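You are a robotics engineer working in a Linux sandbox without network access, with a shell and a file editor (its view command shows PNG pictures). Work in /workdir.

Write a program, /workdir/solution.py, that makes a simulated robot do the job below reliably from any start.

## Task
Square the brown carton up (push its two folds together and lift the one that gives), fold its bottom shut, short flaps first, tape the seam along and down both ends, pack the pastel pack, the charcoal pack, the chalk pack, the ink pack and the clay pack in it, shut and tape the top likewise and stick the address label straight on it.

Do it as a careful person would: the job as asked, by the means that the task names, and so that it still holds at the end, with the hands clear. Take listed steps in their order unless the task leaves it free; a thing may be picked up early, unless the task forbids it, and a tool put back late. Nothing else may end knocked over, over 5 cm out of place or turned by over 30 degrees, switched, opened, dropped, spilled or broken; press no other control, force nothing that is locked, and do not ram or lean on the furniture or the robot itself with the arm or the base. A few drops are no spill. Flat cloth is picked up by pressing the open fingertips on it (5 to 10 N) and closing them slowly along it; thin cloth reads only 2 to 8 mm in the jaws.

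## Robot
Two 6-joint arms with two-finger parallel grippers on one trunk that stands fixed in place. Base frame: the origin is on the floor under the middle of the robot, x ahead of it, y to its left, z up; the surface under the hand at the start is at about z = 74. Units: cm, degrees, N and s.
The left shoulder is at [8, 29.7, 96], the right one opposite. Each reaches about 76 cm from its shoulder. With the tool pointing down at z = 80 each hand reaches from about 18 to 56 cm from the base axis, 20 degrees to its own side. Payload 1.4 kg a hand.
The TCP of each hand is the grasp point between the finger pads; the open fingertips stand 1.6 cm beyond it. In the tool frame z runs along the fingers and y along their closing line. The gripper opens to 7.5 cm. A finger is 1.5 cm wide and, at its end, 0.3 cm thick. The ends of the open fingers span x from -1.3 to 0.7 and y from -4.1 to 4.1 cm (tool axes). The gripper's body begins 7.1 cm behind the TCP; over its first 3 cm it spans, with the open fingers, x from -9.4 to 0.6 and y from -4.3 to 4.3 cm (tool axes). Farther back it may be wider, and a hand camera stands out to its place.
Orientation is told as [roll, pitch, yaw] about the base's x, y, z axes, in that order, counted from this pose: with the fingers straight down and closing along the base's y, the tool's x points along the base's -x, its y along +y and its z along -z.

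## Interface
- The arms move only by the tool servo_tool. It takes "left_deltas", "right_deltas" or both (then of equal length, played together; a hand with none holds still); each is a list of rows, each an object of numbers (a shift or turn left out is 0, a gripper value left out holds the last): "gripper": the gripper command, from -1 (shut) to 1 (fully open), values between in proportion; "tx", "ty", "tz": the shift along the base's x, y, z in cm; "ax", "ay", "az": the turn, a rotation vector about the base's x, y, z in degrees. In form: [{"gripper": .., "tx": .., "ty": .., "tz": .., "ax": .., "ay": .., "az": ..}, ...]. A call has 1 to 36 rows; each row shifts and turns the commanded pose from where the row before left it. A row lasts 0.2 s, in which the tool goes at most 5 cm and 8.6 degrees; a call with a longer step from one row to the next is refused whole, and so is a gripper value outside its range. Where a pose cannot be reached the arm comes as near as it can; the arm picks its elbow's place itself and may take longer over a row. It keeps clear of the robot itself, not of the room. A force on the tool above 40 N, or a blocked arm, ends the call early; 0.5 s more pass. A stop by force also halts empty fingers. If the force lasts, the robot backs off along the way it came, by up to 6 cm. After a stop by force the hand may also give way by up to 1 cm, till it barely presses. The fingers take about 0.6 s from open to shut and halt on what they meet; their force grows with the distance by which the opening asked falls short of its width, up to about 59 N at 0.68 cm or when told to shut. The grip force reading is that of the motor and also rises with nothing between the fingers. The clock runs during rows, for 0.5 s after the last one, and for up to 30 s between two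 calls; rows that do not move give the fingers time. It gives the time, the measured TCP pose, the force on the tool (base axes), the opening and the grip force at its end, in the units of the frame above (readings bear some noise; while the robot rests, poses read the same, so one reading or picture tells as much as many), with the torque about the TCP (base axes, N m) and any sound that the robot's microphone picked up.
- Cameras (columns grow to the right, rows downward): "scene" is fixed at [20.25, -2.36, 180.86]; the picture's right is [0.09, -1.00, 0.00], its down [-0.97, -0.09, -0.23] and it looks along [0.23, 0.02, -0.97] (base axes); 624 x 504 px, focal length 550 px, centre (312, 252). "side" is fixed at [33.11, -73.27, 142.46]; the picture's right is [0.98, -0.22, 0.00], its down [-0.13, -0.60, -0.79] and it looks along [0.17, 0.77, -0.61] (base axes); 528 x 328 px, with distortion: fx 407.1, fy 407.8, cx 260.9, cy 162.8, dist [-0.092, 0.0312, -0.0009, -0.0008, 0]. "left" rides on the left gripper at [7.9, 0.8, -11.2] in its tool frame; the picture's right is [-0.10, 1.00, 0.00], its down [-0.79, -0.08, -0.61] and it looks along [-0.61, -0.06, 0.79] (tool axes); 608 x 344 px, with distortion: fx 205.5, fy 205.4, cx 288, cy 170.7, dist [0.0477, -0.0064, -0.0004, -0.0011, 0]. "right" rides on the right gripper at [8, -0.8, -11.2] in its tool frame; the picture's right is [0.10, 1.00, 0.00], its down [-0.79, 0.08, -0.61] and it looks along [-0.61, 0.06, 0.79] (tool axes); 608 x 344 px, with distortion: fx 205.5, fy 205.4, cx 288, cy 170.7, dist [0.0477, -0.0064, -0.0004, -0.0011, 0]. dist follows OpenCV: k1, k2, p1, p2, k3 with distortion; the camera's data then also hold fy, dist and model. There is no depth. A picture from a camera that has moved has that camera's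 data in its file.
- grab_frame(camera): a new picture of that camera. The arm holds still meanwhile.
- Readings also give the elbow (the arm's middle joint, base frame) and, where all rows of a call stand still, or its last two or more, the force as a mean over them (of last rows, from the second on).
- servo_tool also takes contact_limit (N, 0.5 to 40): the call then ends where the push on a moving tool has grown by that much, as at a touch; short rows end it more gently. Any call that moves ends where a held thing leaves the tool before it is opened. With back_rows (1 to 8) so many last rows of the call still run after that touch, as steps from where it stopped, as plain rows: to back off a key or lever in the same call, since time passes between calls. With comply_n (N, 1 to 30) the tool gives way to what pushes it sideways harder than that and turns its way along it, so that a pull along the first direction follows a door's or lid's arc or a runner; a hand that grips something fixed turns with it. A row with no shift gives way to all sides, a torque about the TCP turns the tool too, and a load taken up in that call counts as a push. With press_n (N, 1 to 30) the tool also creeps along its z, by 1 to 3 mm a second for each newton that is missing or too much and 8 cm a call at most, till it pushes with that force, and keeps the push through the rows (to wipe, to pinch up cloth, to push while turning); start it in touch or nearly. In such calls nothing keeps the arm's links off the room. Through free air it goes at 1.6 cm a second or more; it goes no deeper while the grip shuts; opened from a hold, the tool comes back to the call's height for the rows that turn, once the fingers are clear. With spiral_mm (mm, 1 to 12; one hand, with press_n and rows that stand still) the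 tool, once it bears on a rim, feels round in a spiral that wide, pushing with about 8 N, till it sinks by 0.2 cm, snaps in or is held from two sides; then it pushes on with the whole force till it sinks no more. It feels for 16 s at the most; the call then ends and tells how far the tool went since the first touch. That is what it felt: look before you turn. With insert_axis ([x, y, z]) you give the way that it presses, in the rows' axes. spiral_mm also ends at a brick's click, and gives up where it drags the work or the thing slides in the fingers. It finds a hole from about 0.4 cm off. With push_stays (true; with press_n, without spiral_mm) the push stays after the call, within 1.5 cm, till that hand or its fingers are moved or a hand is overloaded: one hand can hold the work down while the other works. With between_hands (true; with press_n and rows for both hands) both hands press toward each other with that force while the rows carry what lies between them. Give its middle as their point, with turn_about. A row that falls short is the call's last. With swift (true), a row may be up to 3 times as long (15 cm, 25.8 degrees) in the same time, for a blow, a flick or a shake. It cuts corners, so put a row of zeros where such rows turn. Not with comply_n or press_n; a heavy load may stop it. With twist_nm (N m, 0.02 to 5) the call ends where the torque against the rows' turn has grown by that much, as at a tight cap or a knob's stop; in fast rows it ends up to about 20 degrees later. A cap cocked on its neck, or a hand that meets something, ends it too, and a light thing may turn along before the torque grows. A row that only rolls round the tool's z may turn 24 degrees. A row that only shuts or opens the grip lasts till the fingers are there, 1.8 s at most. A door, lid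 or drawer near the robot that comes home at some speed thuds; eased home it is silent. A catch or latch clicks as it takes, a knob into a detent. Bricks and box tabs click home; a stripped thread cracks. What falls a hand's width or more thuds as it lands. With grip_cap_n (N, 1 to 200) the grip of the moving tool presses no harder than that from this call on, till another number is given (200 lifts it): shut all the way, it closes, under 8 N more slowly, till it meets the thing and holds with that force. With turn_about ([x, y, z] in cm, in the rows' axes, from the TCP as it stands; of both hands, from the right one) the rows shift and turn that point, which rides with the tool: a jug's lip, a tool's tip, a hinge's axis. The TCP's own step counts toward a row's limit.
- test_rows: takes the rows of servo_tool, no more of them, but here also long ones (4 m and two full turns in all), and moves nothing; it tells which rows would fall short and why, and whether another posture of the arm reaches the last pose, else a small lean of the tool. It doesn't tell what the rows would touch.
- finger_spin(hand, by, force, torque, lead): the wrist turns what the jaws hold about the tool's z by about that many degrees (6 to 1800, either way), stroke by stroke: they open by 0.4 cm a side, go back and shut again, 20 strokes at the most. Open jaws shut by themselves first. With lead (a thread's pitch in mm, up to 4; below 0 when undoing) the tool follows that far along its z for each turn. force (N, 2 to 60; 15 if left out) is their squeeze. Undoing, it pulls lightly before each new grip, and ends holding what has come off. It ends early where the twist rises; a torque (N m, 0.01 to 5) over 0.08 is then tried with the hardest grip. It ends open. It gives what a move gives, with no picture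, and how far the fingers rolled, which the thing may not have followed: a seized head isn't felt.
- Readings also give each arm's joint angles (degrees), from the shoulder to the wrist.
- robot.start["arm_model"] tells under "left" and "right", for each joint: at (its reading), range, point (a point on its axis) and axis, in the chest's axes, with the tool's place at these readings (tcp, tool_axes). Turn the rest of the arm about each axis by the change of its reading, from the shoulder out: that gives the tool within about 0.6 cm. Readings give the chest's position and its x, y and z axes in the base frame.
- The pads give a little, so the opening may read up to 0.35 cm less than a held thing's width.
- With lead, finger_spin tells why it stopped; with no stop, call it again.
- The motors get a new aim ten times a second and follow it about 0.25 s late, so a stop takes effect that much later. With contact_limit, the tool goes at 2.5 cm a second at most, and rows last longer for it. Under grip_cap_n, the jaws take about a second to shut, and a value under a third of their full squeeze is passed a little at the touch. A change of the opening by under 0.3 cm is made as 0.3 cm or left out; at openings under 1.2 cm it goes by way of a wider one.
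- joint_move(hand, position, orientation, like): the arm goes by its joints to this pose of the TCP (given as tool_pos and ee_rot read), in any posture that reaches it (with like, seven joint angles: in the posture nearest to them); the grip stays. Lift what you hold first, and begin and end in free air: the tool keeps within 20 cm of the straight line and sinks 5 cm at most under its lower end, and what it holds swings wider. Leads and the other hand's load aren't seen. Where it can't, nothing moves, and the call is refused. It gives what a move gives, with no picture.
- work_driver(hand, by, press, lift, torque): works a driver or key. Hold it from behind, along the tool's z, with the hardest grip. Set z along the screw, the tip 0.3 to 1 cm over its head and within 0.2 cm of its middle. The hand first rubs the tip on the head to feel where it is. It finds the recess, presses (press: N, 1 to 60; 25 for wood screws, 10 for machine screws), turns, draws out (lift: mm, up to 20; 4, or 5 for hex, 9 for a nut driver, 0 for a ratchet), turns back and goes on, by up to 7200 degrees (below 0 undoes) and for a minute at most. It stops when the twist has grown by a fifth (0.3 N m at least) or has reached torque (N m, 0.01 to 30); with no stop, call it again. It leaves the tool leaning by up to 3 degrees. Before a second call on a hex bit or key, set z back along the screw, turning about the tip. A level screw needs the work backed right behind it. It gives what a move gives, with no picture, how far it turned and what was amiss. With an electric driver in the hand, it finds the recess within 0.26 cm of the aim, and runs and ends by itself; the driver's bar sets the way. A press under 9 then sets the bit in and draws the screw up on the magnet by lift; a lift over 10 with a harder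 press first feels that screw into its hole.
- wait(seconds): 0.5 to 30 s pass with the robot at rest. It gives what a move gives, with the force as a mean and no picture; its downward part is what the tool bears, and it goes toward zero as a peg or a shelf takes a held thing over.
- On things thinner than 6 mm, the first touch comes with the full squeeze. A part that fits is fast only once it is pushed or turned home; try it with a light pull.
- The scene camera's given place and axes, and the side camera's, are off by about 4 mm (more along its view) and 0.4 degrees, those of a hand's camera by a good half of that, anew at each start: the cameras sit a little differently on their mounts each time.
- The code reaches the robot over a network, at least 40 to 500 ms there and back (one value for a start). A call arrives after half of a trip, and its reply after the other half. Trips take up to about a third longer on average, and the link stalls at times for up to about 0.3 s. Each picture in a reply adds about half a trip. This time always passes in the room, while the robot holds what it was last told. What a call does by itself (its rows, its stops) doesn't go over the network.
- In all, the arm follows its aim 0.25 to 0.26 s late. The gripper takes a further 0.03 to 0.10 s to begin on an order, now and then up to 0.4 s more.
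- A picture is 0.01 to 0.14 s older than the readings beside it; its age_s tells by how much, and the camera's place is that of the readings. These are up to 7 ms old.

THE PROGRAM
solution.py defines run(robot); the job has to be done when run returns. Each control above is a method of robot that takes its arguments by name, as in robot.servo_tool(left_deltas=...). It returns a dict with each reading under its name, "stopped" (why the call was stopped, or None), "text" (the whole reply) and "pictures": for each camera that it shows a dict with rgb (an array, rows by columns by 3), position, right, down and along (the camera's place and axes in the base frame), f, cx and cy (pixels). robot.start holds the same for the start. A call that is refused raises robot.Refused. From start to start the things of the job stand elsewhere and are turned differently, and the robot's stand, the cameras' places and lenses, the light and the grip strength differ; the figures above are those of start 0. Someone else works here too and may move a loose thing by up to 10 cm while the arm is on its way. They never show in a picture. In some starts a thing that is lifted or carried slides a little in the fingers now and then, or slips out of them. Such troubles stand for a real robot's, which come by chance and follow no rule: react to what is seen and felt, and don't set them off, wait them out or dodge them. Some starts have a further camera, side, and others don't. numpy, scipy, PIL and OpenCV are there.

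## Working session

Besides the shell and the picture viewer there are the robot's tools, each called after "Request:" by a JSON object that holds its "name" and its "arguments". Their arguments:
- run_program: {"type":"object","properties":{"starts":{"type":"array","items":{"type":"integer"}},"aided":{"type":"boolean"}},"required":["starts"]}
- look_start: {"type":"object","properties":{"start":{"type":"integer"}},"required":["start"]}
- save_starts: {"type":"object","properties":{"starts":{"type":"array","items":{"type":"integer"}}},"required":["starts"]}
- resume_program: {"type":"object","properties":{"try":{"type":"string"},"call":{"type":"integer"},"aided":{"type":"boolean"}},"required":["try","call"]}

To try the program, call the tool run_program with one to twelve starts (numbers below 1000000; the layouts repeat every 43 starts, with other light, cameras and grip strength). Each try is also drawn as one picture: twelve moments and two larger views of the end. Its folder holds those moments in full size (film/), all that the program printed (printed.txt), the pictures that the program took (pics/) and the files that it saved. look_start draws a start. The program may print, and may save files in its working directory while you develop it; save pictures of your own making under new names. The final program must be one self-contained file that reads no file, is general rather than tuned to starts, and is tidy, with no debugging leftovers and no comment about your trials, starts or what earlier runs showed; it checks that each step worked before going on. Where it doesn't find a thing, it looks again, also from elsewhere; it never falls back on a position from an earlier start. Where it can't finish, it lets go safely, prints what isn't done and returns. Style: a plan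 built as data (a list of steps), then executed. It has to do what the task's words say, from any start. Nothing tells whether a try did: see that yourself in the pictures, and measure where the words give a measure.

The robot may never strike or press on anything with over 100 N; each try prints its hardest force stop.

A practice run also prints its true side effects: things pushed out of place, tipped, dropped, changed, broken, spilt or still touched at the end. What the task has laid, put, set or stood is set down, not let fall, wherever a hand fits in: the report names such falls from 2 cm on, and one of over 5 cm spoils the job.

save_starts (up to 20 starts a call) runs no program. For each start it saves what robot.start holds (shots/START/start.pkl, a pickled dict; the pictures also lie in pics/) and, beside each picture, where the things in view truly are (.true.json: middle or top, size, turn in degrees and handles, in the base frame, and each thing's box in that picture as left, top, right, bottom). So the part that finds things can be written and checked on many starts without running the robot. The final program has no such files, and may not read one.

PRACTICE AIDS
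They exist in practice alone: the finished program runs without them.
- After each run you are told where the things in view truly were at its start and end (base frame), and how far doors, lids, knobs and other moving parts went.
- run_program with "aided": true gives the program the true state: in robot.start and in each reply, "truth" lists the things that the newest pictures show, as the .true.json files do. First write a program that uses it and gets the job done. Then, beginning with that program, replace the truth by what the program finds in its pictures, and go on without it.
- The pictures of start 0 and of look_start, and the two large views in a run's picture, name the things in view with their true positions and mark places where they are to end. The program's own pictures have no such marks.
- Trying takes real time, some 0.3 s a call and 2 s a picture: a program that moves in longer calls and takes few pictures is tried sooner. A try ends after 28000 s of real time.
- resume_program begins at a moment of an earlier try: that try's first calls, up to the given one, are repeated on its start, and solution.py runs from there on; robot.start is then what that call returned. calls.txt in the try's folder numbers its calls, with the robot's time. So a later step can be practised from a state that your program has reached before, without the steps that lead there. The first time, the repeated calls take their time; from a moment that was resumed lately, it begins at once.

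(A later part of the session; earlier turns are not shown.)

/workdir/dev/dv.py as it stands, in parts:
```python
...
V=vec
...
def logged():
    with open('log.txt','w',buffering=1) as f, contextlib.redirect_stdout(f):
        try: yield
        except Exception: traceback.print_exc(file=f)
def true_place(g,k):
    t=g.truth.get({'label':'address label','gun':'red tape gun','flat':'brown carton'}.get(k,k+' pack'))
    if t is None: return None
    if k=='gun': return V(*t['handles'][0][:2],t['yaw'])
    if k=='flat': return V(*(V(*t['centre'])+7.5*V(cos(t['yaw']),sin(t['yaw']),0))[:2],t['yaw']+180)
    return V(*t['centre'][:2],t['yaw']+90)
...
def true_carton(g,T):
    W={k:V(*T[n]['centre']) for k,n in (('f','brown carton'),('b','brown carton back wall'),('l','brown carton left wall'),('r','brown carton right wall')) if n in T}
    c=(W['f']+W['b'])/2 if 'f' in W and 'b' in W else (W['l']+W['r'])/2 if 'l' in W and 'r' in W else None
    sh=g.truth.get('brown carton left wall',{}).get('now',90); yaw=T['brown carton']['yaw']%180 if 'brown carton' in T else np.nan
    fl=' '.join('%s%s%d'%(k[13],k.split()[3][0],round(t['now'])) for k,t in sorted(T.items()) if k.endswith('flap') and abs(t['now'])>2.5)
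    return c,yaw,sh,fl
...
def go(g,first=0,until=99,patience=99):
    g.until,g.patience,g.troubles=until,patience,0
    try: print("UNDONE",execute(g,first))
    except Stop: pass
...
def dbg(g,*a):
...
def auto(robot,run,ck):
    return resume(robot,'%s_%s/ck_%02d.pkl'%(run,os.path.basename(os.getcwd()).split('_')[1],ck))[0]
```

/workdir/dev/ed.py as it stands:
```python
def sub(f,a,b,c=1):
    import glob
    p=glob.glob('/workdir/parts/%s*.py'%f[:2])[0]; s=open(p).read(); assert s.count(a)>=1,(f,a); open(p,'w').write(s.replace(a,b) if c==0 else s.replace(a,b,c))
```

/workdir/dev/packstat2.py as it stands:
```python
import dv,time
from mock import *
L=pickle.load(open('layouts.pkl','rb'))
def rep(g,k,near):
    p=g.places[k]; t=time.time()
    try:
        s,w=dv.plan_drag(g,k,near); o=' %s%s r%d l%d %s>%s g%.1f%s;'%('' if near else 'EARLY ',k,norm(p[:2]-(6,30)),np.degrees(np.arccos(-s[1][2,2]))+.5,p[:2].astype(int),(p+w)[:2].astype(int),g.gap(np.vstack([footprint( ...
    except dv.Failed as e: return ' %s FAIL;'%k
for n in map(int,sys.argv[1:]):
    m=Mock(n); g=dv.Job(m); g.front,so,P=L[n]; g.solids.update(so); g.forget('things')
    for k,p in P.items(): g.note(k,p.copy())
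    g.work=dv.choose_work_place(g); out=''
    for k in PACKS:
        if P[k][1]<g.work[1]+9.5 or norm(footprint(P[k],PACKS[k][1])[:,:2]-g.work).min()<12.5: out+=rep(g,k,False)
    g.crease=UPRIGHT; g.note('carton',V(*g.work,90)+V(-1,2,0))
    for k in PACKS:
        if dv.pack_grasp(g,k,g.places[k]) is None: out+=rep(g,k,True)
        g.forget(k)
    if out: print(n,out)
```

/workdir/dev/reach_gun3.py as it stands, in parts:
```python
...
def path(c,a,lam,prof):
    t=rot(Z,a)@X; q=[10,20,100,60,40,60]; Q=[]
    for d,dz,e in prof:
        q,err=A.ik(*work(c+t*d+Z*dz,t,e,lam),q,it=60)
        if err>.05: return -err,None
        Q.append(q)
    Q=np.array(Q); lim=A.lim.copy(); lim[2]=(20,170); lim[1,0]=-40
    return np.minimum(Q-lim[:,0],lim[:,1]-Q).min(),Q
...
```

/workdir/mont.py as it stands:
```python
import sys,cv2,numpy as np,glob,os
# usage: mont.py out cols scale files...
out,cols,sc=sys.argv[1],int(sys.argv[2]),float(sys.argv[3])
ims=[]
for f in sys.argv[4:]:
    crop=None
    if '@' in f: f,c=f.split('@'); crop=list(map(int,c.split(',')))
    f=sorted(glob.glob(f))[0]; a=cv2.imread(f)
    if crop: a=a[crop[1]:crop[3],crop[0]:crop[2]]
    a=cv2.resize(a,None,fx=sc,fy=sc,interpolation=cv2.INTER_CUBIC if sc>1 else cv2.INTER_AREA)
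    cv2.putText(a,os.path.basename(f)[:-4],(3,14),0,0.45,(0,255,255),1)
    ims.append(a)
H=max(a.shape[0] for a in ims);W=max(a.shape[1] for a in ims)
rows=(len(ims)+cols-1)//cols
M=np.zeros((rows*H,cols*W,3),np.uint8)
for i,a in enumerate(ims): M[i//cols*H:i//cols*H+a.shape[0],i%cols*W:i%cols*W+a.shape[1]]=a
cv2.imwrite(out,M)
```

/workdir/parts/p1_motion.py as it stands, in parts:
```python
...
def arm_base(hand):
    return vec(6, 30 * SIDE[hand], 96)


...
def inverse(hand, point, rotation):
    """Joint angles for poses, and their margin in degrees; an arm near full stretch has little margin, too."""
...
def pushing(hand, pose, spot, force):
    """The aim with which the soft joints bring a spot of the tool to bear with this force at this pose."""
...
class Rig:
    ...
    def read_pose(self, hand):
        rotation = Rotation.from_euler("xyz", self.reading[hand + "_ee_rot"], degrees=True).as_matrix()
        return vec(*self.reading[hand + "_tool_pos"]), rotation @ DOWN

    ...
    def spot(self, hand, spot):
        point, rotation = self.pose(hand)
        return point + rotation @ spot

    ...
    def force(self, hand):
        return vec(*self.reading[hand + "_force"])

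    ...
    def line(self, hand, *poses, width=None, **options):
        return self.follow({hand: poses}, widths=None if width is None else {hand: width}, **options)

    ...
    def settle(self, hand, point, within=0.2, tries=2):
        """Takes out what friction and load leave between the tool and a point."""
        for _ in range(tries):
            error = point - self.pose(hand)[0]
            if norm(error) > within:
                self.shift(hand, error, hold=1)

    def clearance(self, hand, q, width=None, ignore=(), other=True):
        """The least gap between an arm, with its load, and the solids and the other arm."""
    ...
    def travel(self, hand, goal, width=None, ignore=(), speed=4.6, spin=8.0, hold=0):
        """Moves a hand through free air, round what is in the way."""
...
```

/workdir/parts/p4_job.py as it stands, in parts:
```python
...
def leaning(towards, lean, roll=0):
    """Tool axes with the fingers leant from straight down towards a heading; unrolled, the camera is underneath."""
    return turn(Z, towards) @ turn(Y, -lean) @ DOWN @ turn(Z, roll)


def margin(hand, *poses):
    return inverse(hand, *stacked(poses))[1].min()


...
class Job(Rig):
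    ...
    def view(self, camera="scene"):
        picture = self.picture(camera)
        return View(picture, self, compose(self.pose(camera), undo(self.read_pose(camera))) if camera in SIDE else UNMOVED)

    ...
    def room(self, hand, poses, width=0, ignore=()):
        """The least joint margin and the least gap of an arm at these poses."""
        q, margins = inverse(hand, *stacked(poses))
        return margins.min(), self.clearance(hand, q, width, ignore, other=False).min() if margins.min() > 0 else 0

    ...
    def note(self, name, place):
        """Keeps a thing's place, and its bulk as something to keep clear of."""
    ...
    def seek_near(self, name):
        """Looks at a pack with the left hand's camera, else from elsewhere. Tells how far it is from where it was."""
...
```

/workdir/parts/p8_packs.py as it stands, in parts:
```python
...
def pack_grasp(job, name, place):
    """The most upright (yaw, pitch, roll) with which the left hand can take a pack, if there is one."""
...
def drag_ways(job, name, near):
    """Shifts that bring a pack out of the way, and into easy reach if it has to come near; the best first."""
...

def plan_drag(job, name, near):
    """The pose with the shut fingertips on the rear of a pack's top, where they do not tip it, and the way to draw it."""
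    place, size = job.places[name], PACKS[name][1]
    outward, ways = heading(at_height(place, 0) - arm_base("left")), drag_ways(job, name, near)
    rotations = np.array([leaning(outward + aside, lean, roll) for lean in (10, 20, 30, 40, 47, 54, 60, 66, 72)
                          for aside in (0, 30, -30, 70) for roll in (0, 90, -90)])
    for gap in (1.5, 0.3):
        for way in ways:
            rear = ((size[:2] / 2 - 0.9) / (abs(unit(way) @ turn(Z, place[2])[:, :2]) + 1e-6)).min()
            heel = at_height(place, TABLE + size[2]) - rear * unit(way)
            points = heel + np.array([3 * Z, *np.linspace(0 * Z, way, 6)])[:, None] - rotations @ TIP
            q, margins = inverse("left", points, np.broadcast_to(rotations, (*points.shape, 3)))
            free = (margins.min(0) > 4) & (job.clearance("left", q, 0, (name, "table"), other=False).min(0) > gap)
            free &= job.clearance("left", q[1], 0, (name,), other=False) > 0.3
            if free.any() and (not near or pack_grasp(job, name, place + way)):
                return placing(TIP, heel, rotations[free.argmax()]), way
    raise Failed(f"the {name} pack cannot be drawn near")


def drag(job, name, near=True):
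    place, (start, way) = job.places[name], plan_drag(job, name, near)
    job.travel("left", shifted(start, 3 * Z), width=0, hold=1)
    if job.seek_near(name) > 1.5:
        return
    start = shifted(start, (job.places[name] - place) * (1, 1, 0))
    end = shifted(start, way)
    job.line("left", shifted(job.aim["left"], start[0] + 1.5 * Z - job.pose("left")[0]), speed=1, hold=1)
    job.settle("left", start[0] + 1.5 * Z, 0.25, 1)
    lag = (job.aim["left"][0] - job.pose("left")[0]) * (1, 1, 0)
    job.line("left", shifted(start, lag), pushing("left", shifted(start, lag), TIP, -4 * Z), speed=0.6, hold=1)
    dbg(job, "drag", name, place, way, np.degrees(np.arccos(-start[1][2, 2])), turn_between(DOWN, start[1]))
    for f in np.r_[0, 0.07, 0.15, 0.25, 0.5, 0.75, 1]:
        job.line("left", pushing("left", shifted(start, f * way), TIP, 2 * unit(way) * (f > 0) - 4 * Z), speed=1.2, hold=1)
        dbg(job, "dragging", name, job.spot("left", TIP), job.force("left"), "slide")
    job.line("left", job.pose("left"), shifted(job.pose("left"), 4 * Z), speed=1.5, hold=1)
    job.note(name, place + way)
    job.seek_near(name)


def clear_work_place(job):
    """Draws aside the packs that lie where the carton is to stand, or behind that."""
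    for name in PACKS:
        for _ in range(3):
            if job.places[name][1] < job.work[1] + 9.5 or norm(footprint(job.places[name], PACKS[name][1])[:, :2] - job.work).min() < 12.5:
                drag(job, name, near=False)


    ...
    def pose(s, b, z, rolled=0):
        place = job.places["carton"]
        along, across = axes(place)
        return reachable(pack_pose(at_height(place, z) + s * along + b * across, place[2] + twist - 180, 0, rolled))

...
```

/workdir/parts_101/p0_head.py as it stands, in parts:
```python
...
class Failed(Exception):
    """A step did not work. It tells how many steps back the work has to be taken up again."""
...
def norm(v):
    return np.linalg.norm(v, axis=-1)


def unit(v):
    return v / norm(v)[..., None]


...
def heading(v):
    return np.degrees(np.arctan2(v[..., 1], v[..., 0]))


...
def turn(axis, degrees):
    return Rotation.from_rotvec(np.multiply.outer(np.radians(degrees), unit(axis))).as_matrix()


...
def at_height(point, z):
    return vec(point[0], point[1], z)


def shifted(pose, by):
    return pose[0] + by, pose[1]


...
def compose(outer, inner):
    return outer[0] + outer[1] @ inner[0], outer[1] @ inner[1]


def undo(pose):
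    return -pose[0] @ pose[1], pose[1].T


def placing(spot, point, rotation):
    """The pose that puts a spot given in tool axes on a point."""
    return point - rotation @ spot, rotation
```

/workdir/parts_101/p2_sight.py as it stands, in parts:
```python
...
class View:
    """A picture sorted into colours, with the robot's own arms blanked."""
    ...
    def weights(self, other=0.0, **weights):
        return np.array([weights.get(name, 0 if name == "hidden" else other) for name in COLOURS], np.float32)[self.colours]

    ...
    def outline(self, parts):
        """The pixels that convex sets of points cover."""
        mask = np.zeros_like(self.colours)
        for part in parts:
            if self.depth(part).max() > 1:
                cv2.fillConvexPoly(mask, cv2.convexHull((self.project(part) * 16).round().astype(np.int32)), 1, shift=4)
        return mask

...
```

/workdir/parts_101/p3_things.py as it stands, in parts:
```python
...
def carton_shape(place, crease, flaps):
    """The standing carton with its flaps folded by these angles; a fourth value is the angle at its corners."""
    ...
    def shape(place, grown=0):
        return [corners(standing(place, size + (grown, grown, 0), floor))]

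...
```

```bash
cd /workdir/dev; export OMP_NUM_THREADS=1; grep CHECK ../runs/108_start10/log.txt; python3 - <<'E'
from ed import sub
sub('p8','TIP, -4 * Z), speed=0.6, hold=1)','TIP, -8 * Z), speed=0.6, hold=1)')
sub('p8','''    for f in np.r_[0, 0.07, 0.15, 0.25, 0.5, 0.75, 1]:
        job.line("left", pushing("left", shifted(start, f * way), TIP, 2 * unit(way) * (f > 0) - 4 * Z), speed=1.2, hold=1)
        dbg(job, "dragging", name, job.spot("left", TIP), job.force("left"), "slide")
''','''    level = job.spot("left", TIP)[2]
    for share in np.linspace(0, 1, int(norm(way) / 4) + 2)[1:]:
        job.line("left", pushing("left", shifted(start, share * way), TIP, 4 * unit(way) - 8 * Z), speed=1.2)
        dbg(job, "dragging", name, job.spot("left", TIP), job.force("left"), "slide")
        if abs(job.spot("left", TIP)[2] - level) > 0.8:
            break
''')
sub('p8','''    end = shifted(start, way)
    job.line("left", shifted(job.aim''','''    job.line("left", shifted(job.aim''')
E
cat > /workdir/solution.py <<'E'
import sys; sys.path.insert(0,'/workdir/dev'); from dv import *
def run(robot):
  with logged():
    g=auto(robot,'108',1)
    clear_work_place(g)
    for k in ('clay','ink','chalk'):
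        if pack_grasp(g,k,g.places[k]) is None: drag(g,k)
E
```

```text
CHECKPOINT 00 call 3 t 6.4
CHECKPOINT 01 call 21 t 40.5
```

Request:
{"name": "resume_program", "arguments": {"try": "108_start10", "call": 21, "aided": true}}

```text
start 10: the program ran to its end; ended at 58 s after 9 calls; force stops 1, the hardest at 62 N; side effects: none; picture: runs/109_start10/film.png
truly, at the start (base frame, cm): pastel pack middle [45.5, 27.9, 75.2], turned -41.0 degrees; brown carton inside top [46.0, 10.5, 81.8], turned -90.0 degrees; charcoal pack middle [39.3, 36.5, 75.1], turned 92.0 degrees; chalk pack middle [70.9, 8.3, 75.4], turned -44.0 degrees; ink pack middle [67.8, 23.8, 76.0], turned 157.0 degrees; clay pack middle [72.0, 36.3, 75.2], turned 91.0 degrees; address label middle [74.5, -16.0, 81.5], turned -90.0 degrees; brown carton back bottom flap middle [41.6, -4.5, 75.1], turned to 0.0 degrees (shut 90.0, open 0.0); brown carton right bottom flap middle [42.0, -8.0, 74.4], turned to -0.0 degrees (shut 90.0, open 0.0); brown carton back wall middle [50.5, -4.5, 75.1], turned to 178.0 degrees (shut 90.0, open 0.0); brown carton right wall middle [50.5, -8.0, 74.4], turned to 2.0 degrees (shut 90.0, open 0.0); brown carton front bottom flap middle [41.6, 10.5, 74.2], turned to 0.0 degrees (shut 90.0, open 0.0); brown carton left bottom flap middle [42.0, 14.0, 74.8], turned to 0.0 degrees (shut 90.0, open 0.0); red tape gun middle [52.4, -24.6, 76.9], turned 2.0 degrees; brown carton right top flap middle [59.0, -8.0, 74.4], turned to -0.0 degrees (shut 90.0, open 0.0); brown carton back top flap middle [59.4, -4.5, 75.1], turned to 0.0 degrees (shut 90.0, open 0.0)
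truly, at the end (base frame, cm): pastel pack middle [45.5, 27.9, 75.2], turned -41.0 degrees; brown carton inside top [46.0, 10.5, 81.8], turned -90.0 degrees; charcoal pack middle [39.3, 36.5, 75.1], turned 92.0 degrees; chalk pack middle [70.9, 9.0, 75.4], turned -44.0 degrees; ink pack middle [67.8, 23.8, 76.0], turned 157.0 degrees; clay pack middle [72.0, 36.3, 75.2], turned 91.0 degrees; address label middle [74.5, -16.0, 81.5], turned -90.0 degrees; brown carton left top flap middle [59.0, 14.0, 74.8], turned to 0.0 degrees (shut 90.0, open 0.0); brown carton front top flap middle [59.4, 10.5, 74.2], turned to 0.0 degrees (shut 90.0, open 0.0); brown carton left wall middle [50.5, 14.0, 74.8], turned to 2.0 degrees (shut 90.0, open 0.0); brown carton back top flap middle [59.4, -4.5, 75.1], turned to 0.0 degrees (shut 90.0, open 0.0); carton leaflet middle [88.9, 17.0, 87.3], turned -90.0 degrees; brown carton right top flap middle [59.0, -8.0, 74.4], turned to -0.0 degrees (shut 90.0, open 0.0); brown carton left bottom flap middle [42.0, 14.0, 74.8], turned to 0.0 degrees (shut 90.0, open 0.0); brown carton back wall middle [50.5, -4.5, 75.1], turned to 178.0 degrees (shut 90.0, open 0.0); brown carton front bottom flap middle [41.6, 10.5, 74.2], turned to 0.0 degrees (shut 90.0, open 0.0)
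truly, parts that move: brown carton back bottom flap turns from 90 (shut) to 0 (open) degrees: 0 at the start, 0 to 0 on the way, 0 at the end; brown carton right bottom flap turns from 90 (shut) to 0 (open) degrees: -0 at the start, -0 to -0 on the way, -0 at the end; brown carton back wall turns from 90 (shut) to 0 (open) degrees: 178 at the start, 178 to 178 on the way, 178 at the end; brown carton right wall turns from 90 (shut) to 0 (open) degrees: 2 at the start, 2 to 2 on the way, 2 at the end; brown carton front bottom flap turns from 90 (shut) to 0 (open) degrees: 0 at the start, 0 to 0 on the way, 0 at the end; brown carton left bottom flap turns from 90 (shut) to 0 (open) degrees: 0 at the start, 0 to 0 on the way, 0 at the end; brown carton right top flap turns from 90 (shut) to 0 (open) degrees: -0 at the start, -0 to -0 on the way, -0 at the end; brown carton back top flap turns from 90 (shut) to 0 (open) degrees: 0 at the start, 0 to 0 on the way, 0 at the end
```

```bash
cd /workdir; W=130 cat runs/109_start10/log.txt | sed -E 's/ +/ /g' | cut -c1-130
```

```text
[23 t46] seek near chalk [71.7 8.8 46.6] err [0.8 0.5 0.6]
[26 t54] drag chalk [70.9 8.4 46.7] [-11. 21.6 0. ] 47.0 [ 31.8 -44.1 -101.5] 
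[29 t56] dragging chalk [70.9 11.2 76.1] [ 1.9 -3.3 9.1] | [70.9 9. 75.4] yaw 46 tilt 0
 !! [30] stopped in row 3 (left hand): the force on the tool passed its limit at 62 N (the readings are from after the 
[30] l t58.4 p[67.3 14.3 75. ] e[ 5.5 -3.7 5.9] r[ -3. -13. -2.] m18 F[-2. 0.7 1. ] w0.0
[30] r t58.4 p[ 10.8 -47.4 98.9] e[-0.2 -0.4 -0.1] r[-0. 1. -0.] m9 F[ 0.3 0.4 -0.6] w7.5
Traceback (most recent call last):
 File "/workdir/dev/dv.py", line 63, in logged
 try: yield
 ^^^^^
 File "solution.py", line 5, in run
 clear_work_place(g)
 ~~~~~~~~~~~~~~~~^^^
 File "/workdir/parts/p8_packs.py", line 90, in clear_work_place
 drag(job, name, near=False)
 ~~~~^^^^^^^^^^^^^^^^^^^^^^^
 File "/workdir/parts/p8_packs.py", line 76, in drag
 job.line("left", pushing("left", shifted(start, share * way), TIP, 4 * unit(way) - 8 * Z), speed=1.2)
 ~~~~~~~~^^^^^^^^^^^^^^^^^^^^^^^^^^^^^^^^^^^^^^^^^^^^^^^^^^^^^^^^^^^^^^^^^^^^^^^^^^^^^^^^^^^^^^^^^^^^^
 File "/workdir/parts/p1_motion.py", line 205, in line
 return self.follow({hand: poses}, widths=None if width is None else {hand: width}, **options)
 ~~~~~~~~~~~^^^^^^^^^^^^^^^^^^^^^^^^^^^^^^^^^^^^^^^^^^^^^^^^^^^^^^^^^^^^^^^^^^^^^^^^^^^
 File "/workdir/parts/p1_motion.py", line 202, in follow
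 return self.play({hand: path[1:] for hand, path in paths.items()}, **options)
 ~~~~~~~~~^^^^^^^^^^^^^^^^^^^^^^^^^^^^^^^^^^^^^^^^^^^^^^^^^^^^^^^^^^^^^
 File "/workdir/parts/p1_motion.py", line 187, in play
 raise Failed(f"the move was stopped: {stop}")
dv.Failed: the move was stopped: stopped in row 3 (left hand): the force on the tool passed its limit at 62 N (the readings are fr
```

```bash
cd /workdir/dev; export OMP_NUM_THREADS=1; python3 - <<'E'
from ed import sub
sub('p8','TIP, -8 * Z), speed=0.6, hold=1)','TIP, -5 * Z), speed=0.6, hold=1)')
sub('p8','4 * unit(way) - 8 * Z','2.5 * unit(way) - 5 * Z')
E
cat > /workdir/solution.py <<'E'
import sys; sys.path.insert(0,'/workdir/dev'); from dv import *
import dv
def trial(g,name,lean,roll,way,rear,aside=0):
    place,size=g.places[name],PACKS[name][1]; way=V(*way,0)
    start=placing(TIP,at_height(place,TABLE+size[2])-rear*unit(way),leaning(heading(at_height(place,0)-arm_base('left'))+aside,lean,roll))
    print('TRIAL',name,lean,roll,g.room('left',[start,shifted(start,way)],0,(name,)))
    g.travel('left',shifted(start,3*Z),width=0,hold=1); g.settle('left',start[0]+3*Z,.25,2)
    lag=(g.aim['left'][0]-g.pose('left')[0])*(1,1,0)
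    g.line('left',shifted(start,lag),pushing('left',shifted(start,lag),TIP,-5*Z),speed=.6,hold=1)
    for f in (0,.5,1):
        g.line('left',pushing('left',shifted(start,f*way),TIP,2.5*unit(way)*(f>0)-5*Z),speed=1.2,hold=1)
        dbg(g,'dragging',name,g.spot('left',TIP),g.force('left'),'slide')
    g.line('left',g.pose('left'),shifted(g.pose('left'),4*Z),speed=1.5,hold=1)
    g.note(name,V(*true_place(g,name)))
def run(robot):
  with logged():
    g=auto(robot,'108',1)
    trial(g,'chalk',47,0,(-2,1.5),1); trial(g,'chalk',54,0,(-2,1.5),1); trial(g,'chalk',47,45,(-2,1.5),1); trial(g,'chalk',47,-45,(-2,1.5),1)
    trial(g,'clay',47,0,(-2.5,0),1); trial(g,'clay',40,90,(-2.5,0),1); trial(g,'clay',43,90,(-2.5,0),1); trial(g,'clay',60,45,(-2.5,0),1); trial(g,'clay',47,-90,(-2.5,0),1)
E
```

```text
(no output)
```

Request:
{"name": "resume_program", "arguments": {"try": "108_start10", "call": 21, "aided": true}}

```text
start 10: the program ran to its end; ended at 42 s after 0 calls; force stops 0; side effects: none; picture: runs/110_start10/film.png
truly, at the start (base frame, cm): pastel pack middle [45.5, 27.9, 75.2], turned -41.0 degrees; brown carton inside top [46.0, 10.5, 81.8], turned -90.0 degrees; charcoal pack middle [39.3, 36.5, 75.1], turned 92.0 degrees; chalk pack middle [70.9, 8.3, 75.4], turned -44.0 degrees; ink pack middle [67.8, 23.8, 76.0], turned 157.0 degrees; clay pack middle [72.0, 36.3, 75.2], turned 91.0 degrees; address label middle [74.5, -16.0, 81.5], turned -90.0 degrees; brown carton back bottom flap middle [41.6, -4.5, 75.1], turned to 0.0 degrees (shut 90.0, open 0.0); brown carton right bottom flap middle [42.0, -8.0, 74.4], turned to -0.0 degrees (shut 90.0, open 0.0); brown carton back wall middle [50.5, -4.5, 75.1], turned to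 178.0 degrees (shut 90.0, open 0.0); brown carton right wall middle [50.5, -8.0, 74.4], turned to 2.0 degrees (shut 90.0, open 0.0); brown carton front bottom flap middle [41.6, 10.5, 74.2], turned to 0.0 degrees (shut 90.0, open 0.0); brown carton left bottom flap middle [42.0, 14.0, 74.8], turned to 0.0 degrees (shut 90.0, open 0.0); red tape gun middle [52.4, -24.6, 76.9], turned 2.0 degrees; brown carton right top flap middle [59.0, -8.0, 74.4], turned to -0.0 degrees (shut 90.0, open 0.0); brown carton back top flap middle [59.4, -4.5, 75.1], turned to 0.0 degrees (shut 90.0, open 0.0)
truly, at the end (base frame, cm): pastel pack middle [45.5, 27.9, 75.2], turned -41.0 degrees; brown carton inside top [46.0, 10.5, 81.8], turned -90.0 degrees; charcoal pack middle [39.3, 36.5, 75.1], turned 92.0 degrees; chalk pack middle [70.9, 8.3, 75.4], turned -44.0 degrees; ink pack middle [67.8, 23.8, 76.0], turned 157.0 degrees; clay pack middle [72.0, 36.3, 75.2], turned 91.0 degrees; address label middle [74.5, -16.0, 81.5], turned -90.0 degrees; brown carton front bottom flap middle [41.6, 10.5, 74.2], turned to 0.0 degrees (shut 90.0, open 0.0); brown carton left bottom flap middle [42.0, 14.0, 74.8], turned to 0.0 degrees (shut 90.0, open 0.0); brown carton back bottom flap middle [41.6, -4.5, 75.1], turned to 0.0 degrees (shut 90.0, open 0.0); brown carton right bottom flap middle [42.0, -8.0, 74.4], turned to -0.0 degrees (shut 90.0, open 0.0)
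truly, parts that move: brown carton back bottom flap turns from 90 (shut) to 0 (open) degrees: 0 at the start, 0 to 0 on the way, 0 at the end; brown carton right bottom flap turns from 90 (shut) to 0 (open) degrees: -0 at the start, -0 to -0 on the way, -0 at the end; brown carton back wall turns from 90 (shut) to 0 (open) degrees: 178 at the start, 178 to 178 on the way, 178 at the end; brown carton right wall turns from 90 (shut) to 0 (open) degrees: 2 at the start, 2 to 2 on the way, 2 at the end; brown carton front bottom flap turns from 90 (shut) to 0 (open) degrees: 0 at the start, 0 to 0 on the way, 0 at the end; brown carton left bottom flap turns from 90 (shut) to 0 (open) degrees: 0 at the start, 0 to 0 on the way, 0 at the end; brown carton right top flap turns from 90 (shut) to 0 (open) degrees: -0 at the start, -0 to -0 on the way, -0 at the end; brown carton back top flap turns from 90 (shut) to 0 (open) degrees: 0 at the start, 0 to 0 on the way, 0 at the end
```

```bash
cd /workdir; W=130 cat runs/110_start10/log.txt | sed -E 's/ +/ /g' | cut -c1-130
```

```text
TRIAL chalk 47 0 (np.float64(-1.059861476067784), 0)
Traceback (most recent call last):
 File "/workdir/dev/dv.py", line 63, in logged
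 try: yield
 ^^^^^
 File "solution.py", line 18, in run
 trial(g,'chalk',47,0,(-2,1.5),1); trial(g,'chalk',54,0,(-2,1.5),1); trial(g,'chalk',47,45,(-2,1.5),1); trial(g,'chalk',47,-45,(-2
 ~~~~~^^^^^^^^^^^^^^^^^^^^^^^^^^^
 File "solution.py", line 7, in trial
 g.travel('left',shifted(start,3*Z),width=0,hold=1); g.settle('left',start[0]+3*Z,.25,2)
 ~~~~~~~~^^^^^^^^^^^^^^^^^^^^^^^^^^^^^^^^^^^^^^^^^^
 File "/workdir/parts/p1_motion.py", line 262, in travel
 way = self.route(hand, goal, None if width is None else max(width, self.width(hand)), ignore)
 File "/workdir/dev/dv.py", line 27, in route
 w=Rig.route(s,h,goal,width,ignore); q=np.array([np.interp(np.linspace(0,3,31),range(4),j) for j in w.T]).T; c=s.clearance(h,q,wid
 File "/workdir/parts/p1_motion.py", line 239, in route
 raise Failed(f"the {hand} arm cannot reach {goal[0].round()}")
dv.Failed: the left arm cannot reach [71. 8. 81.]
```

```bash
cd /workdir/dev; export OMP_NUM_THREADS=1; python3 - <<'E'
from dv import *
for lean in (20,30,35,40,43,47,54,60,66):
    o='lean %d:'%lean
    for roll in (0,30,60,90,110):
        best=0
        for aside in range(-30,31,5):
            r=np.arange(45,80,.25); R=leaning(aside,lean,roll); P=np.array([V(6+x,30,76.6)-R@TIP for x in r]); m=inverse('left',P,np.broadcast_to(R,(len(r),3,3)))[1]
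            if (m>1).any(): best=max(best,r[m>1].max())
        o+=' r%d %.1f'%(roll,best)
    print(o)
E
```

```text
lean 20: r0 57.0 r30 58.0 r60 60.2 r90 62.2 r110 63.2
lean 30: r0 61.5 r30 62.2 r60 64.2 r90 66.2 r110 67.2
lean 35: r0 63.5 r30 64.2 r60 66.0 r90 68.0 r110 69.0
lean 40: r0 65.8 r30 66.5 r60 68.0 r90 69.8 r110 70.8
lean 43: r0 67.0 r30 67.5 r60 69.0 r90 70.8 r110 71.8
lean 47: r0 68.5 r30 69.0 r60 70.5 r90 72.0 r110 72.8
lean 54: r0 70.8 r30 71.2 r60 72.5 r90 73.8 r110 74.5
lean 60: r0 72.5 r30 73.0 r60 74.0 r90 75.0 r110 75.5
lean 66: r0 74.0 r30 74.5 r60 75.2 r90 75.8 r110 76.0
```

```bash
cd /workdir; python3 - <<'E'
s=open('solution.py').read()
s=s.replace("    g.travel('left',shifted(start,3*Z)","    if margin('left',start,shifted(start,3*Z))<0: return\n    g.travel('left',shifted(start,3*Z)")
s=s[:s.index("    trial(g,'chalk',47,0")]+"""    trial(g,'chalk',40,108,(-2,1.5),.5); trial(g,'chalk',43,108,(-2,1.5),1); trial(g,'chalk',47,108,(-2,1.5),1); trial(g,'chalk',47,0,(-2,1.5),1); trial(g,'chalk',54,0,(-2,1.5),1)
    trial(g,'clay',40,90,(-2.5,0),1); trial(g,'clay',43,90,(-2.5,0),1); trial(g,'clay',47,45,(-2.5,0),1); trial(g,'clay',60,45,(-2.5,0),1); trial(g,'clay',47,70,(-2.5,0),1)
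"""
open('solution.py','w').write(s)
E
```

```text
(no output)
```

Request:
{"name": "resume_program", "arguments": {"try": "108_start10", "call": 21, "aided": true}}

```text
start 10: the program ran to its end; ended at 224 s after 139 calls; force stops 0; side effects: none; picture: runs/111_start10/film.png
truly, at the start (base frame, cm): pastel pack middle [45.5, 27.9, 75.2], turned -41.0 degrees; brown carton inside top [46.0, 10.5, 81.8], turned -90.0 degrees; charcoal pack middle [39.3, 36.5, 75.1], turned 92.0 degrees; chalk pack middle [70.9, 8.3, 75.4], turned -44.0 degrees; ink pack middle [67.8, 23.8, 76.0], turned 157.0 degrees; clay pack middle [72.0, 36.3, 75.2], turned 91.0 degrees; address label middle [74.5, -16.0, 81.5], turned -90.0 degrees; brown carton back bottom flap middle [41.6, -4.5, 75.1], turned to 0.0 degrees (shut 90.0, open 0.0); brown carton right bottom flap middle [42.0, -8.0, 74.4], turned to -0.0 degrees (shut 90.0, open 0.0); brown carton back wall middle [50.5, -4.5, 75.1], turned to 178.0 degrees (shut 90.0, open 0.0); brown carton right wall middle [50.5, -8.0, 74.4], turned to 2.0 degrees (shut 90.0, open 0.0); brown carton front bottom flap middle [41.6, 10.5, 74.2], turned to 0.0 degrees (shut 90.0, open 0.0); brown carton left bottom flap middle [42.0, 14.0, 74.8], turned to 0.0 degrees (shut 90.0, open 0.0); red tape gun middle [52.4, -24.6, 76.9], turned 2.0 degrees; brown carton right top flap middle [59.0, -8.0, 74.4], turned to -0.0 degrees (shut 90.0, open 0.0); brown carton back top flap middle [59.4, -4.5, 75.1], turned to 0.0 degrees (shut 90.0, open 0.0)
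truly, at the end (base frame, cm): pastel pack middle [45.5, 27.9, 75.2], turned -41.0 degrees; brown carton inside top [46.0, 10.5, 81.8], turned -90.0 degrees; charcoal pack middle [39.3, 36.5, 75.1], turned 92.0 degrees; chalk pack middle [68.8, 9.8, 75.4], turned -45.0 degrees; ink pack middle [67.8, 23.8, 76.0], turned 157.0 degrees; clay pack middle [68.8, 36.3, 75.2], turned 91.0 degrees; address label middle [74.5, -16.0, 81.5], turned -90.0 degrees; brown carton left top flap middle [59.0, 14.0, 74.8], turned to 0.0 degrees (shut 90.0, open 0.0); brown carton front top flap middle [59.4, 10.5, 74.2], turned to 0.0 degrees (shut 90.0, open 0.0); brown carton left wall middle [50.5, 14.0, 74.8], turned to 2.0 degrees (shut 90.0, open 0.0); carton leaflet middle [88.9, 17.0, 87.3], turned -90.0 degrees; brown carton left bottom flap middle [42.0, 14.0, 74.8], turned to 0.0 degrees (shut 90.0, open 0.0); brown carton front bottom flap middle [41.6, 10.5, 74.2], turned to 0.0 degrees (shut 90.0, open 0.0); brown carton back top flap middle [59.4, -4.5, 75.1], turned to 0.0 degrees (shut 90.0, open 0.0); brown carton back wall middle [50.5, -4.5, 75.1], turned to 178.0 degrees (shut 90.0, open 0.0); brown carton right top flap middle [59.0, -8.0, 74.4], turned to -0.0 degrees (shut 90.0, open 0.0)
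truly, parts that move: brown carton back bottom flap turns from 90 (shut) to 0 (open) degrees: 0 at the start, 0 to 0 on the way, 0 at the end; brown carton right bottom flap turns from 90 (shut) to 0 (open) degrees: -0 at the start, -0 to -0 on the way, -0 at the end; brown carton back wall turns from 90 (shut) to 0 (open) degrees: 178 at the start, 178 to 178 on the way, 178 at the end; brown carton right wall turns from 90 (shut) to 0 (open) degrees: 2 at the start, 2 to 2 on the way, 2 at the end; brown carton front bottom flap turns from 90 (shut) to 0 (open) degrees: 0 at the start, 0 to 0 on the way, 0 at the end; brown carton left bottom flap turns from 90 (shut) to 0 (open) degrees: 0 at the start, 0 to 0 on the way, 0 at the end; brown carton right top flap turns from 90 (shut) to 0 (open) degrees: -0 at the start, -0 to -0 on the way, -0 at the end; brown carton back top flap turns from 90 (shut) to 0 (open) degrees: 0 at the start, 0 to 0 on the way, 0 at the end
```

```bash
cd /workdir; W=130 cat runs/111_start10/log.txt | sed -E 's/ +/ /g; s/np.float64//g' | cut -c1-130
```

```text
TRIAL chalk 40 108 ((4.168507061165268), (2.4777715083641083))
[28 t52] dragging chalk [70.7 8. 76.4] [-0.7 -0.5 6. ] | [70.9 8.3 75.4] yaw 46 tilt 0
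[31 t55] dragging chalk [70.5 8.5 76.4] [ 3.1 -2.3 4.9] | [70.7 8.5 75.4] yaw 46 tilt 0
[34 t57] dragging chalk [69.5 9.1 76.4] [ 4.8 -1.9 5. ] | [69.7 9. 75.4] yaw 45 tilt 0
TRIAL chalk 43 108 ((8.649243859105372), (2.4458636990649096))
[42 t70] dragging chalk [69.7 8.5 76.4] [-6.5 1.6 5.9] | [69.8 9. 75.4] yaw 45 tilt 0
[45 t73] dragging chalk [69.7 8.7 76.4] [ 3.4 -2.5 5.3] | [69.8 9. 75.4] yaw 45 tilt 0
[48 t75] dragging chalk [68.7 9.4 76.4] [ 4.2 -3.2 5.3] | [68.9 9.7 75.4] yaw 45 tilt 0
TRIAL chalk 47 108 ((12.862784689353674), (2.4022870584993767))
[55 t87] dragging chalk [69.2 9.3 76.4] [-3.9 1.9 6. ] | [68.9 9.7 75.4] yaw 45 tilt 0
[58 t89] dragging chalk [69.3 9.6 76.4] [ 4.5 -2.6 4.3] | [68.9 9.7 75.4] yaw 45 tilt 0
[61 t91] dragging chalk [68.1 10.5 76.5] [ 4.5 -2.3 5. ] | [68.8 9.8 75.4] yaw 45 tilt 0
TRIAL chalk 47 0 ((5.064857268710782), (2.795070905099516))
[69 t107] dragging chalk [69.3 9.4 76.7] [-5.2 2.4 4.2] | [68.8 9.8 75.4] yaw 45 tilt 0
[72 t109] dragging chalk [68.9 10. 76.6] [ 3.3 -0.2 7.8] | [68.8 9.8 75.4] yaw 45 tilt 0
[75 t111] dragging chalk [67.9 10.9 76.6] [ 3. -1. 7.] | [68.8 9.8 75.4] yaw 45 tilt 0
TRIAL chalk 54 0 ((11.125567309860976), (0.8347920294490847))
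[83 t124] dragging chalk [69.3 9. 76.7] [-2. 1.2 5.7] | [68.8 9.8 75.4] yaw 45 tilt 0
[86 t126] dragging chalk [69.3 9.8 76.7] [ 2.6 -1.5 6. ] | [68.8 9.8 75.4] yaw 45 tilt 0
[89 t128] dragging chalk [68.3 10.8 76.7] [ 3.3 -1.3 7.3] | [68.8 9.8 75.4] yaw 45 tilt 0
TRIAL clay 40 90 ((5.05909830999293), (2.1310691439340927))
[97 t143] dragging clay [72.7 36.2 75.9] [-7.3 -1. 6.4] | [72. 36.3 75.2] yaw 181 tilt 0
[100 t146] dragging clay [72.6 36.4 75.8] [5.5 0.1 4.5] | [72. 36.3 75.2] yaw 181 tilt 0
[103 t148] dragging clay [71.3 36.4 75.9] [6.3 0.3 5.5] | [70.8 36.4 75.2] yaw 181 tilt 0
TRIAL clay 43 90 ((11.207595342688045), (2.102412548958975))
[111 t161] dragging clay [71.1 36.1 75.9] [-6.6 0.1 6. ] | [70.8 36.4 75.2] yaw 181 tilt 0
[114 t163] dragging clay [71. 36.2 75.9] [ 5.2 -0.7 4.6] | [70.8 36.4 75.2] yaw 181 tilt 0
[117 t166] dragging clay [69.9 36.2 75.9] [ 4.9 -0.5 4.1] | [69.8 36.4 75.2] yaw 181 tilt 0
TRIAL clay 47 45 ((11.816321697288107), (2.2609135322235914))
[125 t178] dragging clay [70.7 36.2 76.2] [-5. 0.2 5. ] | [69.7 36.4 75.2] yaw 181 tilt 0
[128 t181] dragging clay [70.1 36.4 76.2] [3.1 0.7 6.4] | [69.7 36.4 75.2] yaw 181 tilt 0
[131 t183] dragging clay [69. 36.4 76.2] [ 4.5 -0.3 6.8] | [69.7 36.4 75.2] yaw 181 tilt 0
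TRIAL clay 60 45 ((21.360782416119953), (2.0948342965857307))
[139 t197] dragging clay [70.5 36.4 76.3] [-5.4 -0.5 6.2] | [69.7 36.4 75.2] yaw 181 tilt 0
[142 t200] dragging clay [70.3 36.4 76.3] [4.2 0.6 4.7] | [69.7 36.4 75.2] yaw 181 tilt 0
[145 t202] dragging clay [69. 36.4 76.3] [4.7 0.4 5. ] | [68.9 36.3 75.2] yaw 181 tilt 0
TRIAL clay 47 70 ((16.34076213123398), (2.1467907900731773))
[153 t216] dragging clay [69.6 36.1 76.1] [-4.7 -0.9 5.9] | [68.9 36.3 75.2] yaw 181 tilt 0
[156 t218] dragging clay [69.4 36.2 76.1] [4.6 0. 5.7] | [68.9 36.3 75.2] yaw 181 tilt 0
[159 t220] dragging clay [68.2 36.2 76.1] [3.9 0.6 4.9] | [68.8 36.3 75.2] yaw 181 tilt 0
```

```bash
cd /workdir/dev; export OMP_NUM_THREADS=1
python3 - <<'E'
p='/workdir/parts/p8_packs.py'; s=open(p).read()
a=s.index('def plan_drag('); b=s.index('def drag(job')
new='''def plan_drag(job, name, near):
    """The pose with the shut fingertips on a pack's top, and the way to draw it.

    Best are steep fingers, which do not slide, on the rear of the top, where they do not tip it.
    """
    place, size = job.places[name], PACKS[name][1]
    outward, ways = heading(at_height(place, 0) - arm_base("left")), drag_ways(job, name, near)
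    for leans, rear, gap in (((10, 20, 30, 39), 1, 1.5), ((30, 36, 41), 0.4, 1), ((20, 30, 36, 41), 0, 0.3), ((60, 66), 1, 0.3)):
        rotations = np.array([leaning(outward + aside, lean, roll) for lean in leans for aside in (0, 25, -25, 60) for roll in (0, 60, -60, 105, -105)])
        for way in ways:
            rim = ((size[:2] / 2 - 0.9) / (abs(unit(way) @ turn(Z, place[2])[:, :2]) + 1e-6)).min()
            heel = at_height(place, TABLE + size[2]) - rear * rim * unit(way)
            points = heel + np.array([2.5 * Z, *np.linspace(0 * Z, way, 6)])[:, None] - rotations @ TIP
            q, margins = inverse("left", points, np.broadcast_to(rotations, (*points.shape, 3)))
            free = (margins.min(0) > 1.5) & (job.clearance("left", q, 0, (name, "table"), other=False).min(0) > gap)
            if free.any() and (not near or pack_grasp(job, name, place + way)):
                return placing(TIP, heel, rotations[free.argmax()]), way
    raise Failed(f"the {name} pack cannot be drawn near")


'''
s=s[:a]+new+s[b:]
s=s.replace('job.travel("left", shifted(start, 3 * Z), width=0, hold=1)\n    if job.seek_near','job.travel("left", shifted(start, 2.5 * Z), width=0, hold=1)\n    if job.seek_near')
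open(p,'w').write(s)
E
sed -n '/^def drag(/,/^def clear/p' ../parts/p8_packs.py
python3 packstat2.py $(seq 0 19) > /tmp/a & python3 packstat2.py $(seq 20 39) >/tmp/b; wait; cat /tmp/a /tmp/b | sed -E 's/ +/ /g' | grep -E "FAIL|l6|g-|g0|[0-9]s;"
```

```text
def drag(job, name, near=True):
    place, (start, way) = job.places[name], plan_drag(job, name, near)
    job.travel("left", shifted(start, 2.5 * Z), width=0, hold=1)
    if job.seek_near(name) > 1.5:
        return
    start = shifted(start, (job.places[name] - place) * (1, 1, 0))
    job.line("left", shifted(job.aim["left"], start[0] + 1.5 * Z - job.pose("left")[0]), speed=1, hold=1)
    job.settle("left", start[0] + 1.5 * Z, 0.25, 1)
    lag = (job.aim["left"][0] - job.pose("left")[0]) * (1, 1, 0)
    job.line("left", shifted(start, lag), pushing("left", shifted(start, lag), TIP, -5 * Z), speed=0.6, hold=1)
    dbg(job, "drag", name, place, way, np.degrees(np.arccos(-start[1][2, 2])), turn_between(DOWN, start[1]))
    level = job.spot("left", TIP)[2]
    for share in np.linspace(0, 1, int(norm(way) / 4) + 2)[1:]:
        job.line("left", pushing("left", shifted(start, share * way), TIP, 2.5 * unit(way) - 5 * Z), speed=1.2)
        dbg(job, "dragging", name, job.spot("left", TIP), job.force("left"), "slide")
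        if abs(job.spot("left", TIP)[2] - level) > 0.8:
            break
    job.line("left", job.pose("left"), shifted(job.pose("left"), 4 * Z), speed=1.5, hold=1)
    job.note(name, place + way)
    job.seek_near(name)


def clear_work_place(job):
10 EARLY chalk r68 l41 [70 8]>[56 28] g-0.3 1s; ink r62 l30 [67 23]>[56 24] g7.0; clay r66 l39 [72 36]>[56 36] g5.2;
16 clay r68 l41 [74 21]>[55 24] g3.0 1s;
21 EARLY chalk r61 l30 [62 6]>[57 12] g5.1; charcoal r58 l30 [63 44]>[49 32] g-0.2; clay r55 l20 [61 30]>[55 30] g5.9;
23 chalk r56 l20 [60 14]>[54 16] g0.9;
26 EARLY clay r69 l41 [72 8]>[52 20] g-0.2 1s; ink r66 l39 [71 18]>[56 28] g1.5;
30 EARLY pastel r59 l20 [59 5]>[63 12] g0.4; pastel FAIL; ink r33 l20 [38 38]>[37 36] g2.5;
32 chalk r52 l10 [56 15]>[55 20] g0.9;
35 EARLY clay r58 l30 [57 1]>[41 32] g-1.0 2s; chalk r55 l39 [58 10]>[55 18] g1.7;
36 EARLY chalk r58 l20 [56 0]>[42 24] g-0.2;
38 charcoal r35 l30 [40 37]>[40 34] g0.9;
```

```bash
cd /workdir/dev; export OMP_NUM_THREADS=1; python3 - <<'E'
from ed import sub
sub('p8','job.clearance("left", q, 0, (name, "table"), other=False).min(0) > gap)','job.clearance("left", q, 0, (name, "table", *PACKS) if gap < 1 else (name, "table"), other=False).min(0) > gap)')
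E
python3 packstat2.py 30 35 10
```

```text
30  EARLY pastel r59 l20 [59  5]>[63 12] g0.4; pastel r60 l20 [63 12]>[53 28] g-1.0 2s; ink r33 l20 [38 38]>[37 36] g2.5;
35  EARLY clay r58 l30 [57  1]>[41 32] g-1.0 2s; chalk r55 l39 [58 10]>[55 18] g1.7;
10  EARLY chalk r68 l41 [70  8]>[56 28] g-0.3 1s; ink r62 l30 [67 23]>[56 24] g7.0; clay r66 l39 [72 36]>[56 36] g5.2;
```

```bash
cd /workdir; python3 mont.py v/m.png 3 1.0 runs/107_start10/p018_s16_scene.png@130,130,480,480 runs/107_start10/p026_s17_scene.png@130,130,480,480 runs/107_start10/p028_s17_scene.png@130,130,480,480
```

```text
(no output)
```

View /workdir/v/m.png

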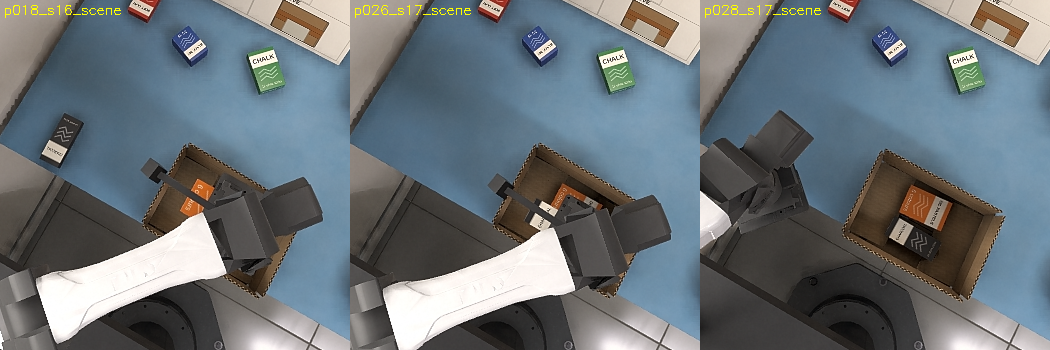

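```bash
cd /workdir/dev; export OMP_NUM_THREADS=1; cat > vw.py <<'E'
"""views of saved pictures"""
from dv import *
import dv
class FR(Rig):
    def __init__(s,D): s.reading=D['r']; s.errors=D['errors']; s.load=dict.fromkeys(SIDE,NO_LOAD)
def load(f):
    D=pickle.load(open(f if f.startswith('/') else glob.glob('/workdir/runs/'+f+'*.pkl')[0],'rb')); r=FR(D); cam=[c for c in('left','right','scene','side') if c in os.path.basename(f if f.startswith('/') else glob.glob('/workdir/runs/'+f+'*.pkl')[0]).split('_')[-1]][0]
    v=View(D['P'],r,compose(r.pose(cam),undo(r.read_pose(cam))) if cam in SIDE else UNMOVED); return v,D,r
def tc(D):
    T={t['name']:t for t in D['truth']}; g=type('G',(),{'truth':T}); c,yaw,sh,fl=true_carton(g,T); return V(*c[:2],yaw,sh) if c is not None else None
E
python3 - <<'E'
from vw import *
for f in ('107_start10/p018','107_start10/p026'):
    v,D,r=load(f); sh=lambda p: carton_shape(p,UPRIGHT,dict.fromkeys(FLAPS,0)); k=D['places']['carton']; w=v.weights(brown=1,orange=.5,mat=-1)
    print(f,'true',tc(D),'known',k)
    for d in ((0,0,0),(3,0,0),(0,3,0),(0,-3,0),(-3,0,0),(6,5,10)):
        e=np.r_[k[:3]+d,90]
        p=v.fit([(sh,w)],[e+(x,y,yaw,0) for x in(-2,0,2) for y in(-2,0,2) for yaw in(-10,0,10)],(1,1,4,4),lambda u:4*np.abs((u-e)/V(1,1,4,4)).sum())
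        b,c=v.share(sh(p),'mat'); print(d,p,round(b,2),round(v.share(sh(p),'brown','orange')[0],2),round(c/v.outline(sh(p)).sum(),2))
E
```

```text
107_start10/p018 true [40.55  3.1  88.   87.6 ] known [40.3   3.18 88.82 92.72]
(0, 0, 0) [40.3   3.15 88.71 93.  ] 0.01 0.81 0.23
(3, 0, 0) [40.36  3.15 88.83 92.26] 0.01 0.82 0.23
(0, 3, 0) [40.25  3.16 88.52 92.94] 0.01 0.81 0.23
(0, -3, 0) [40.35  3.12 88.46 91.08] 0.01 0.83 0.23
(-3, 0, 0) [40.07  3.15 87.5  94.  ] 0.01 0.78 0.24
(6, 5, 10) [40.31  3.14 88.71 91.99] 0.01 0.83 0.23
107_start10/p026 true [40.6   3.05 88.   87.6 ] known [40.37  3.15 88.83 92.7 ]
(0, 0, 0) [40.4   3.05 88.56 91.34] 0.0 0.88 0.25
(3, 0, 0) [40.49  3.02 88.71 90.71] 0.0 0.88 0.25
(0, 3, 0) [40.41  3.03 88.89 90.41] 0.0 0.89 0.25
(0, -3, 0) [40.46  3.03 88.8  90.58] 0.0 0.88 0.25
(-3, 0, 0) [40.4   3.03 88.44 91.14] 0.0 0.88 0.25
(6, 5, 10) [40.5   3.04 88.73 90.79] 0.0 0.88 0.25
```

```bash
cd /workdir/dev; export OMP_NUM_THREADS=1; python3 - <<'E'
from ed import sub
sub('p3','count > 0.35 * view.outline(shape(place)).sum()','count > 0.15 * view.outline(shape(place)).sum()')
sub('p8','''        dbg(job, "dragging", name, job.spot("left", TIP), job.force("left"), "slide")\n''','')
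sub('p8','''    job.note(name, place + way)
    job.seek_near(name)''','''    dbg(job, "dragged", name, job.spot("left", TIP), "slide")
    job.note(name, place + way)
    job.seek_near(name)''')
E
python3 - <<'E'
from dv import *
g,_=pickle.load(open('/workdir/runs/107_start10/ck_17.pkl','rb')); s,w=plan_drag(g,'chalk',True); print(s[0],np.degrees(np.arccos(-s[1][2,2])),w)
E
cat > /workdir/solution.py <<'E'
import sys; sys.path.insert(0,'/workdir/dev'); from dv import *
def run(robot):
  with logged():
    g=auto(robot,'107',17); go(g,18,patience=0)
E
```

```text
[70.39  8.22 78.01] 41.0 [-19.01  19.62   0.  ]
```

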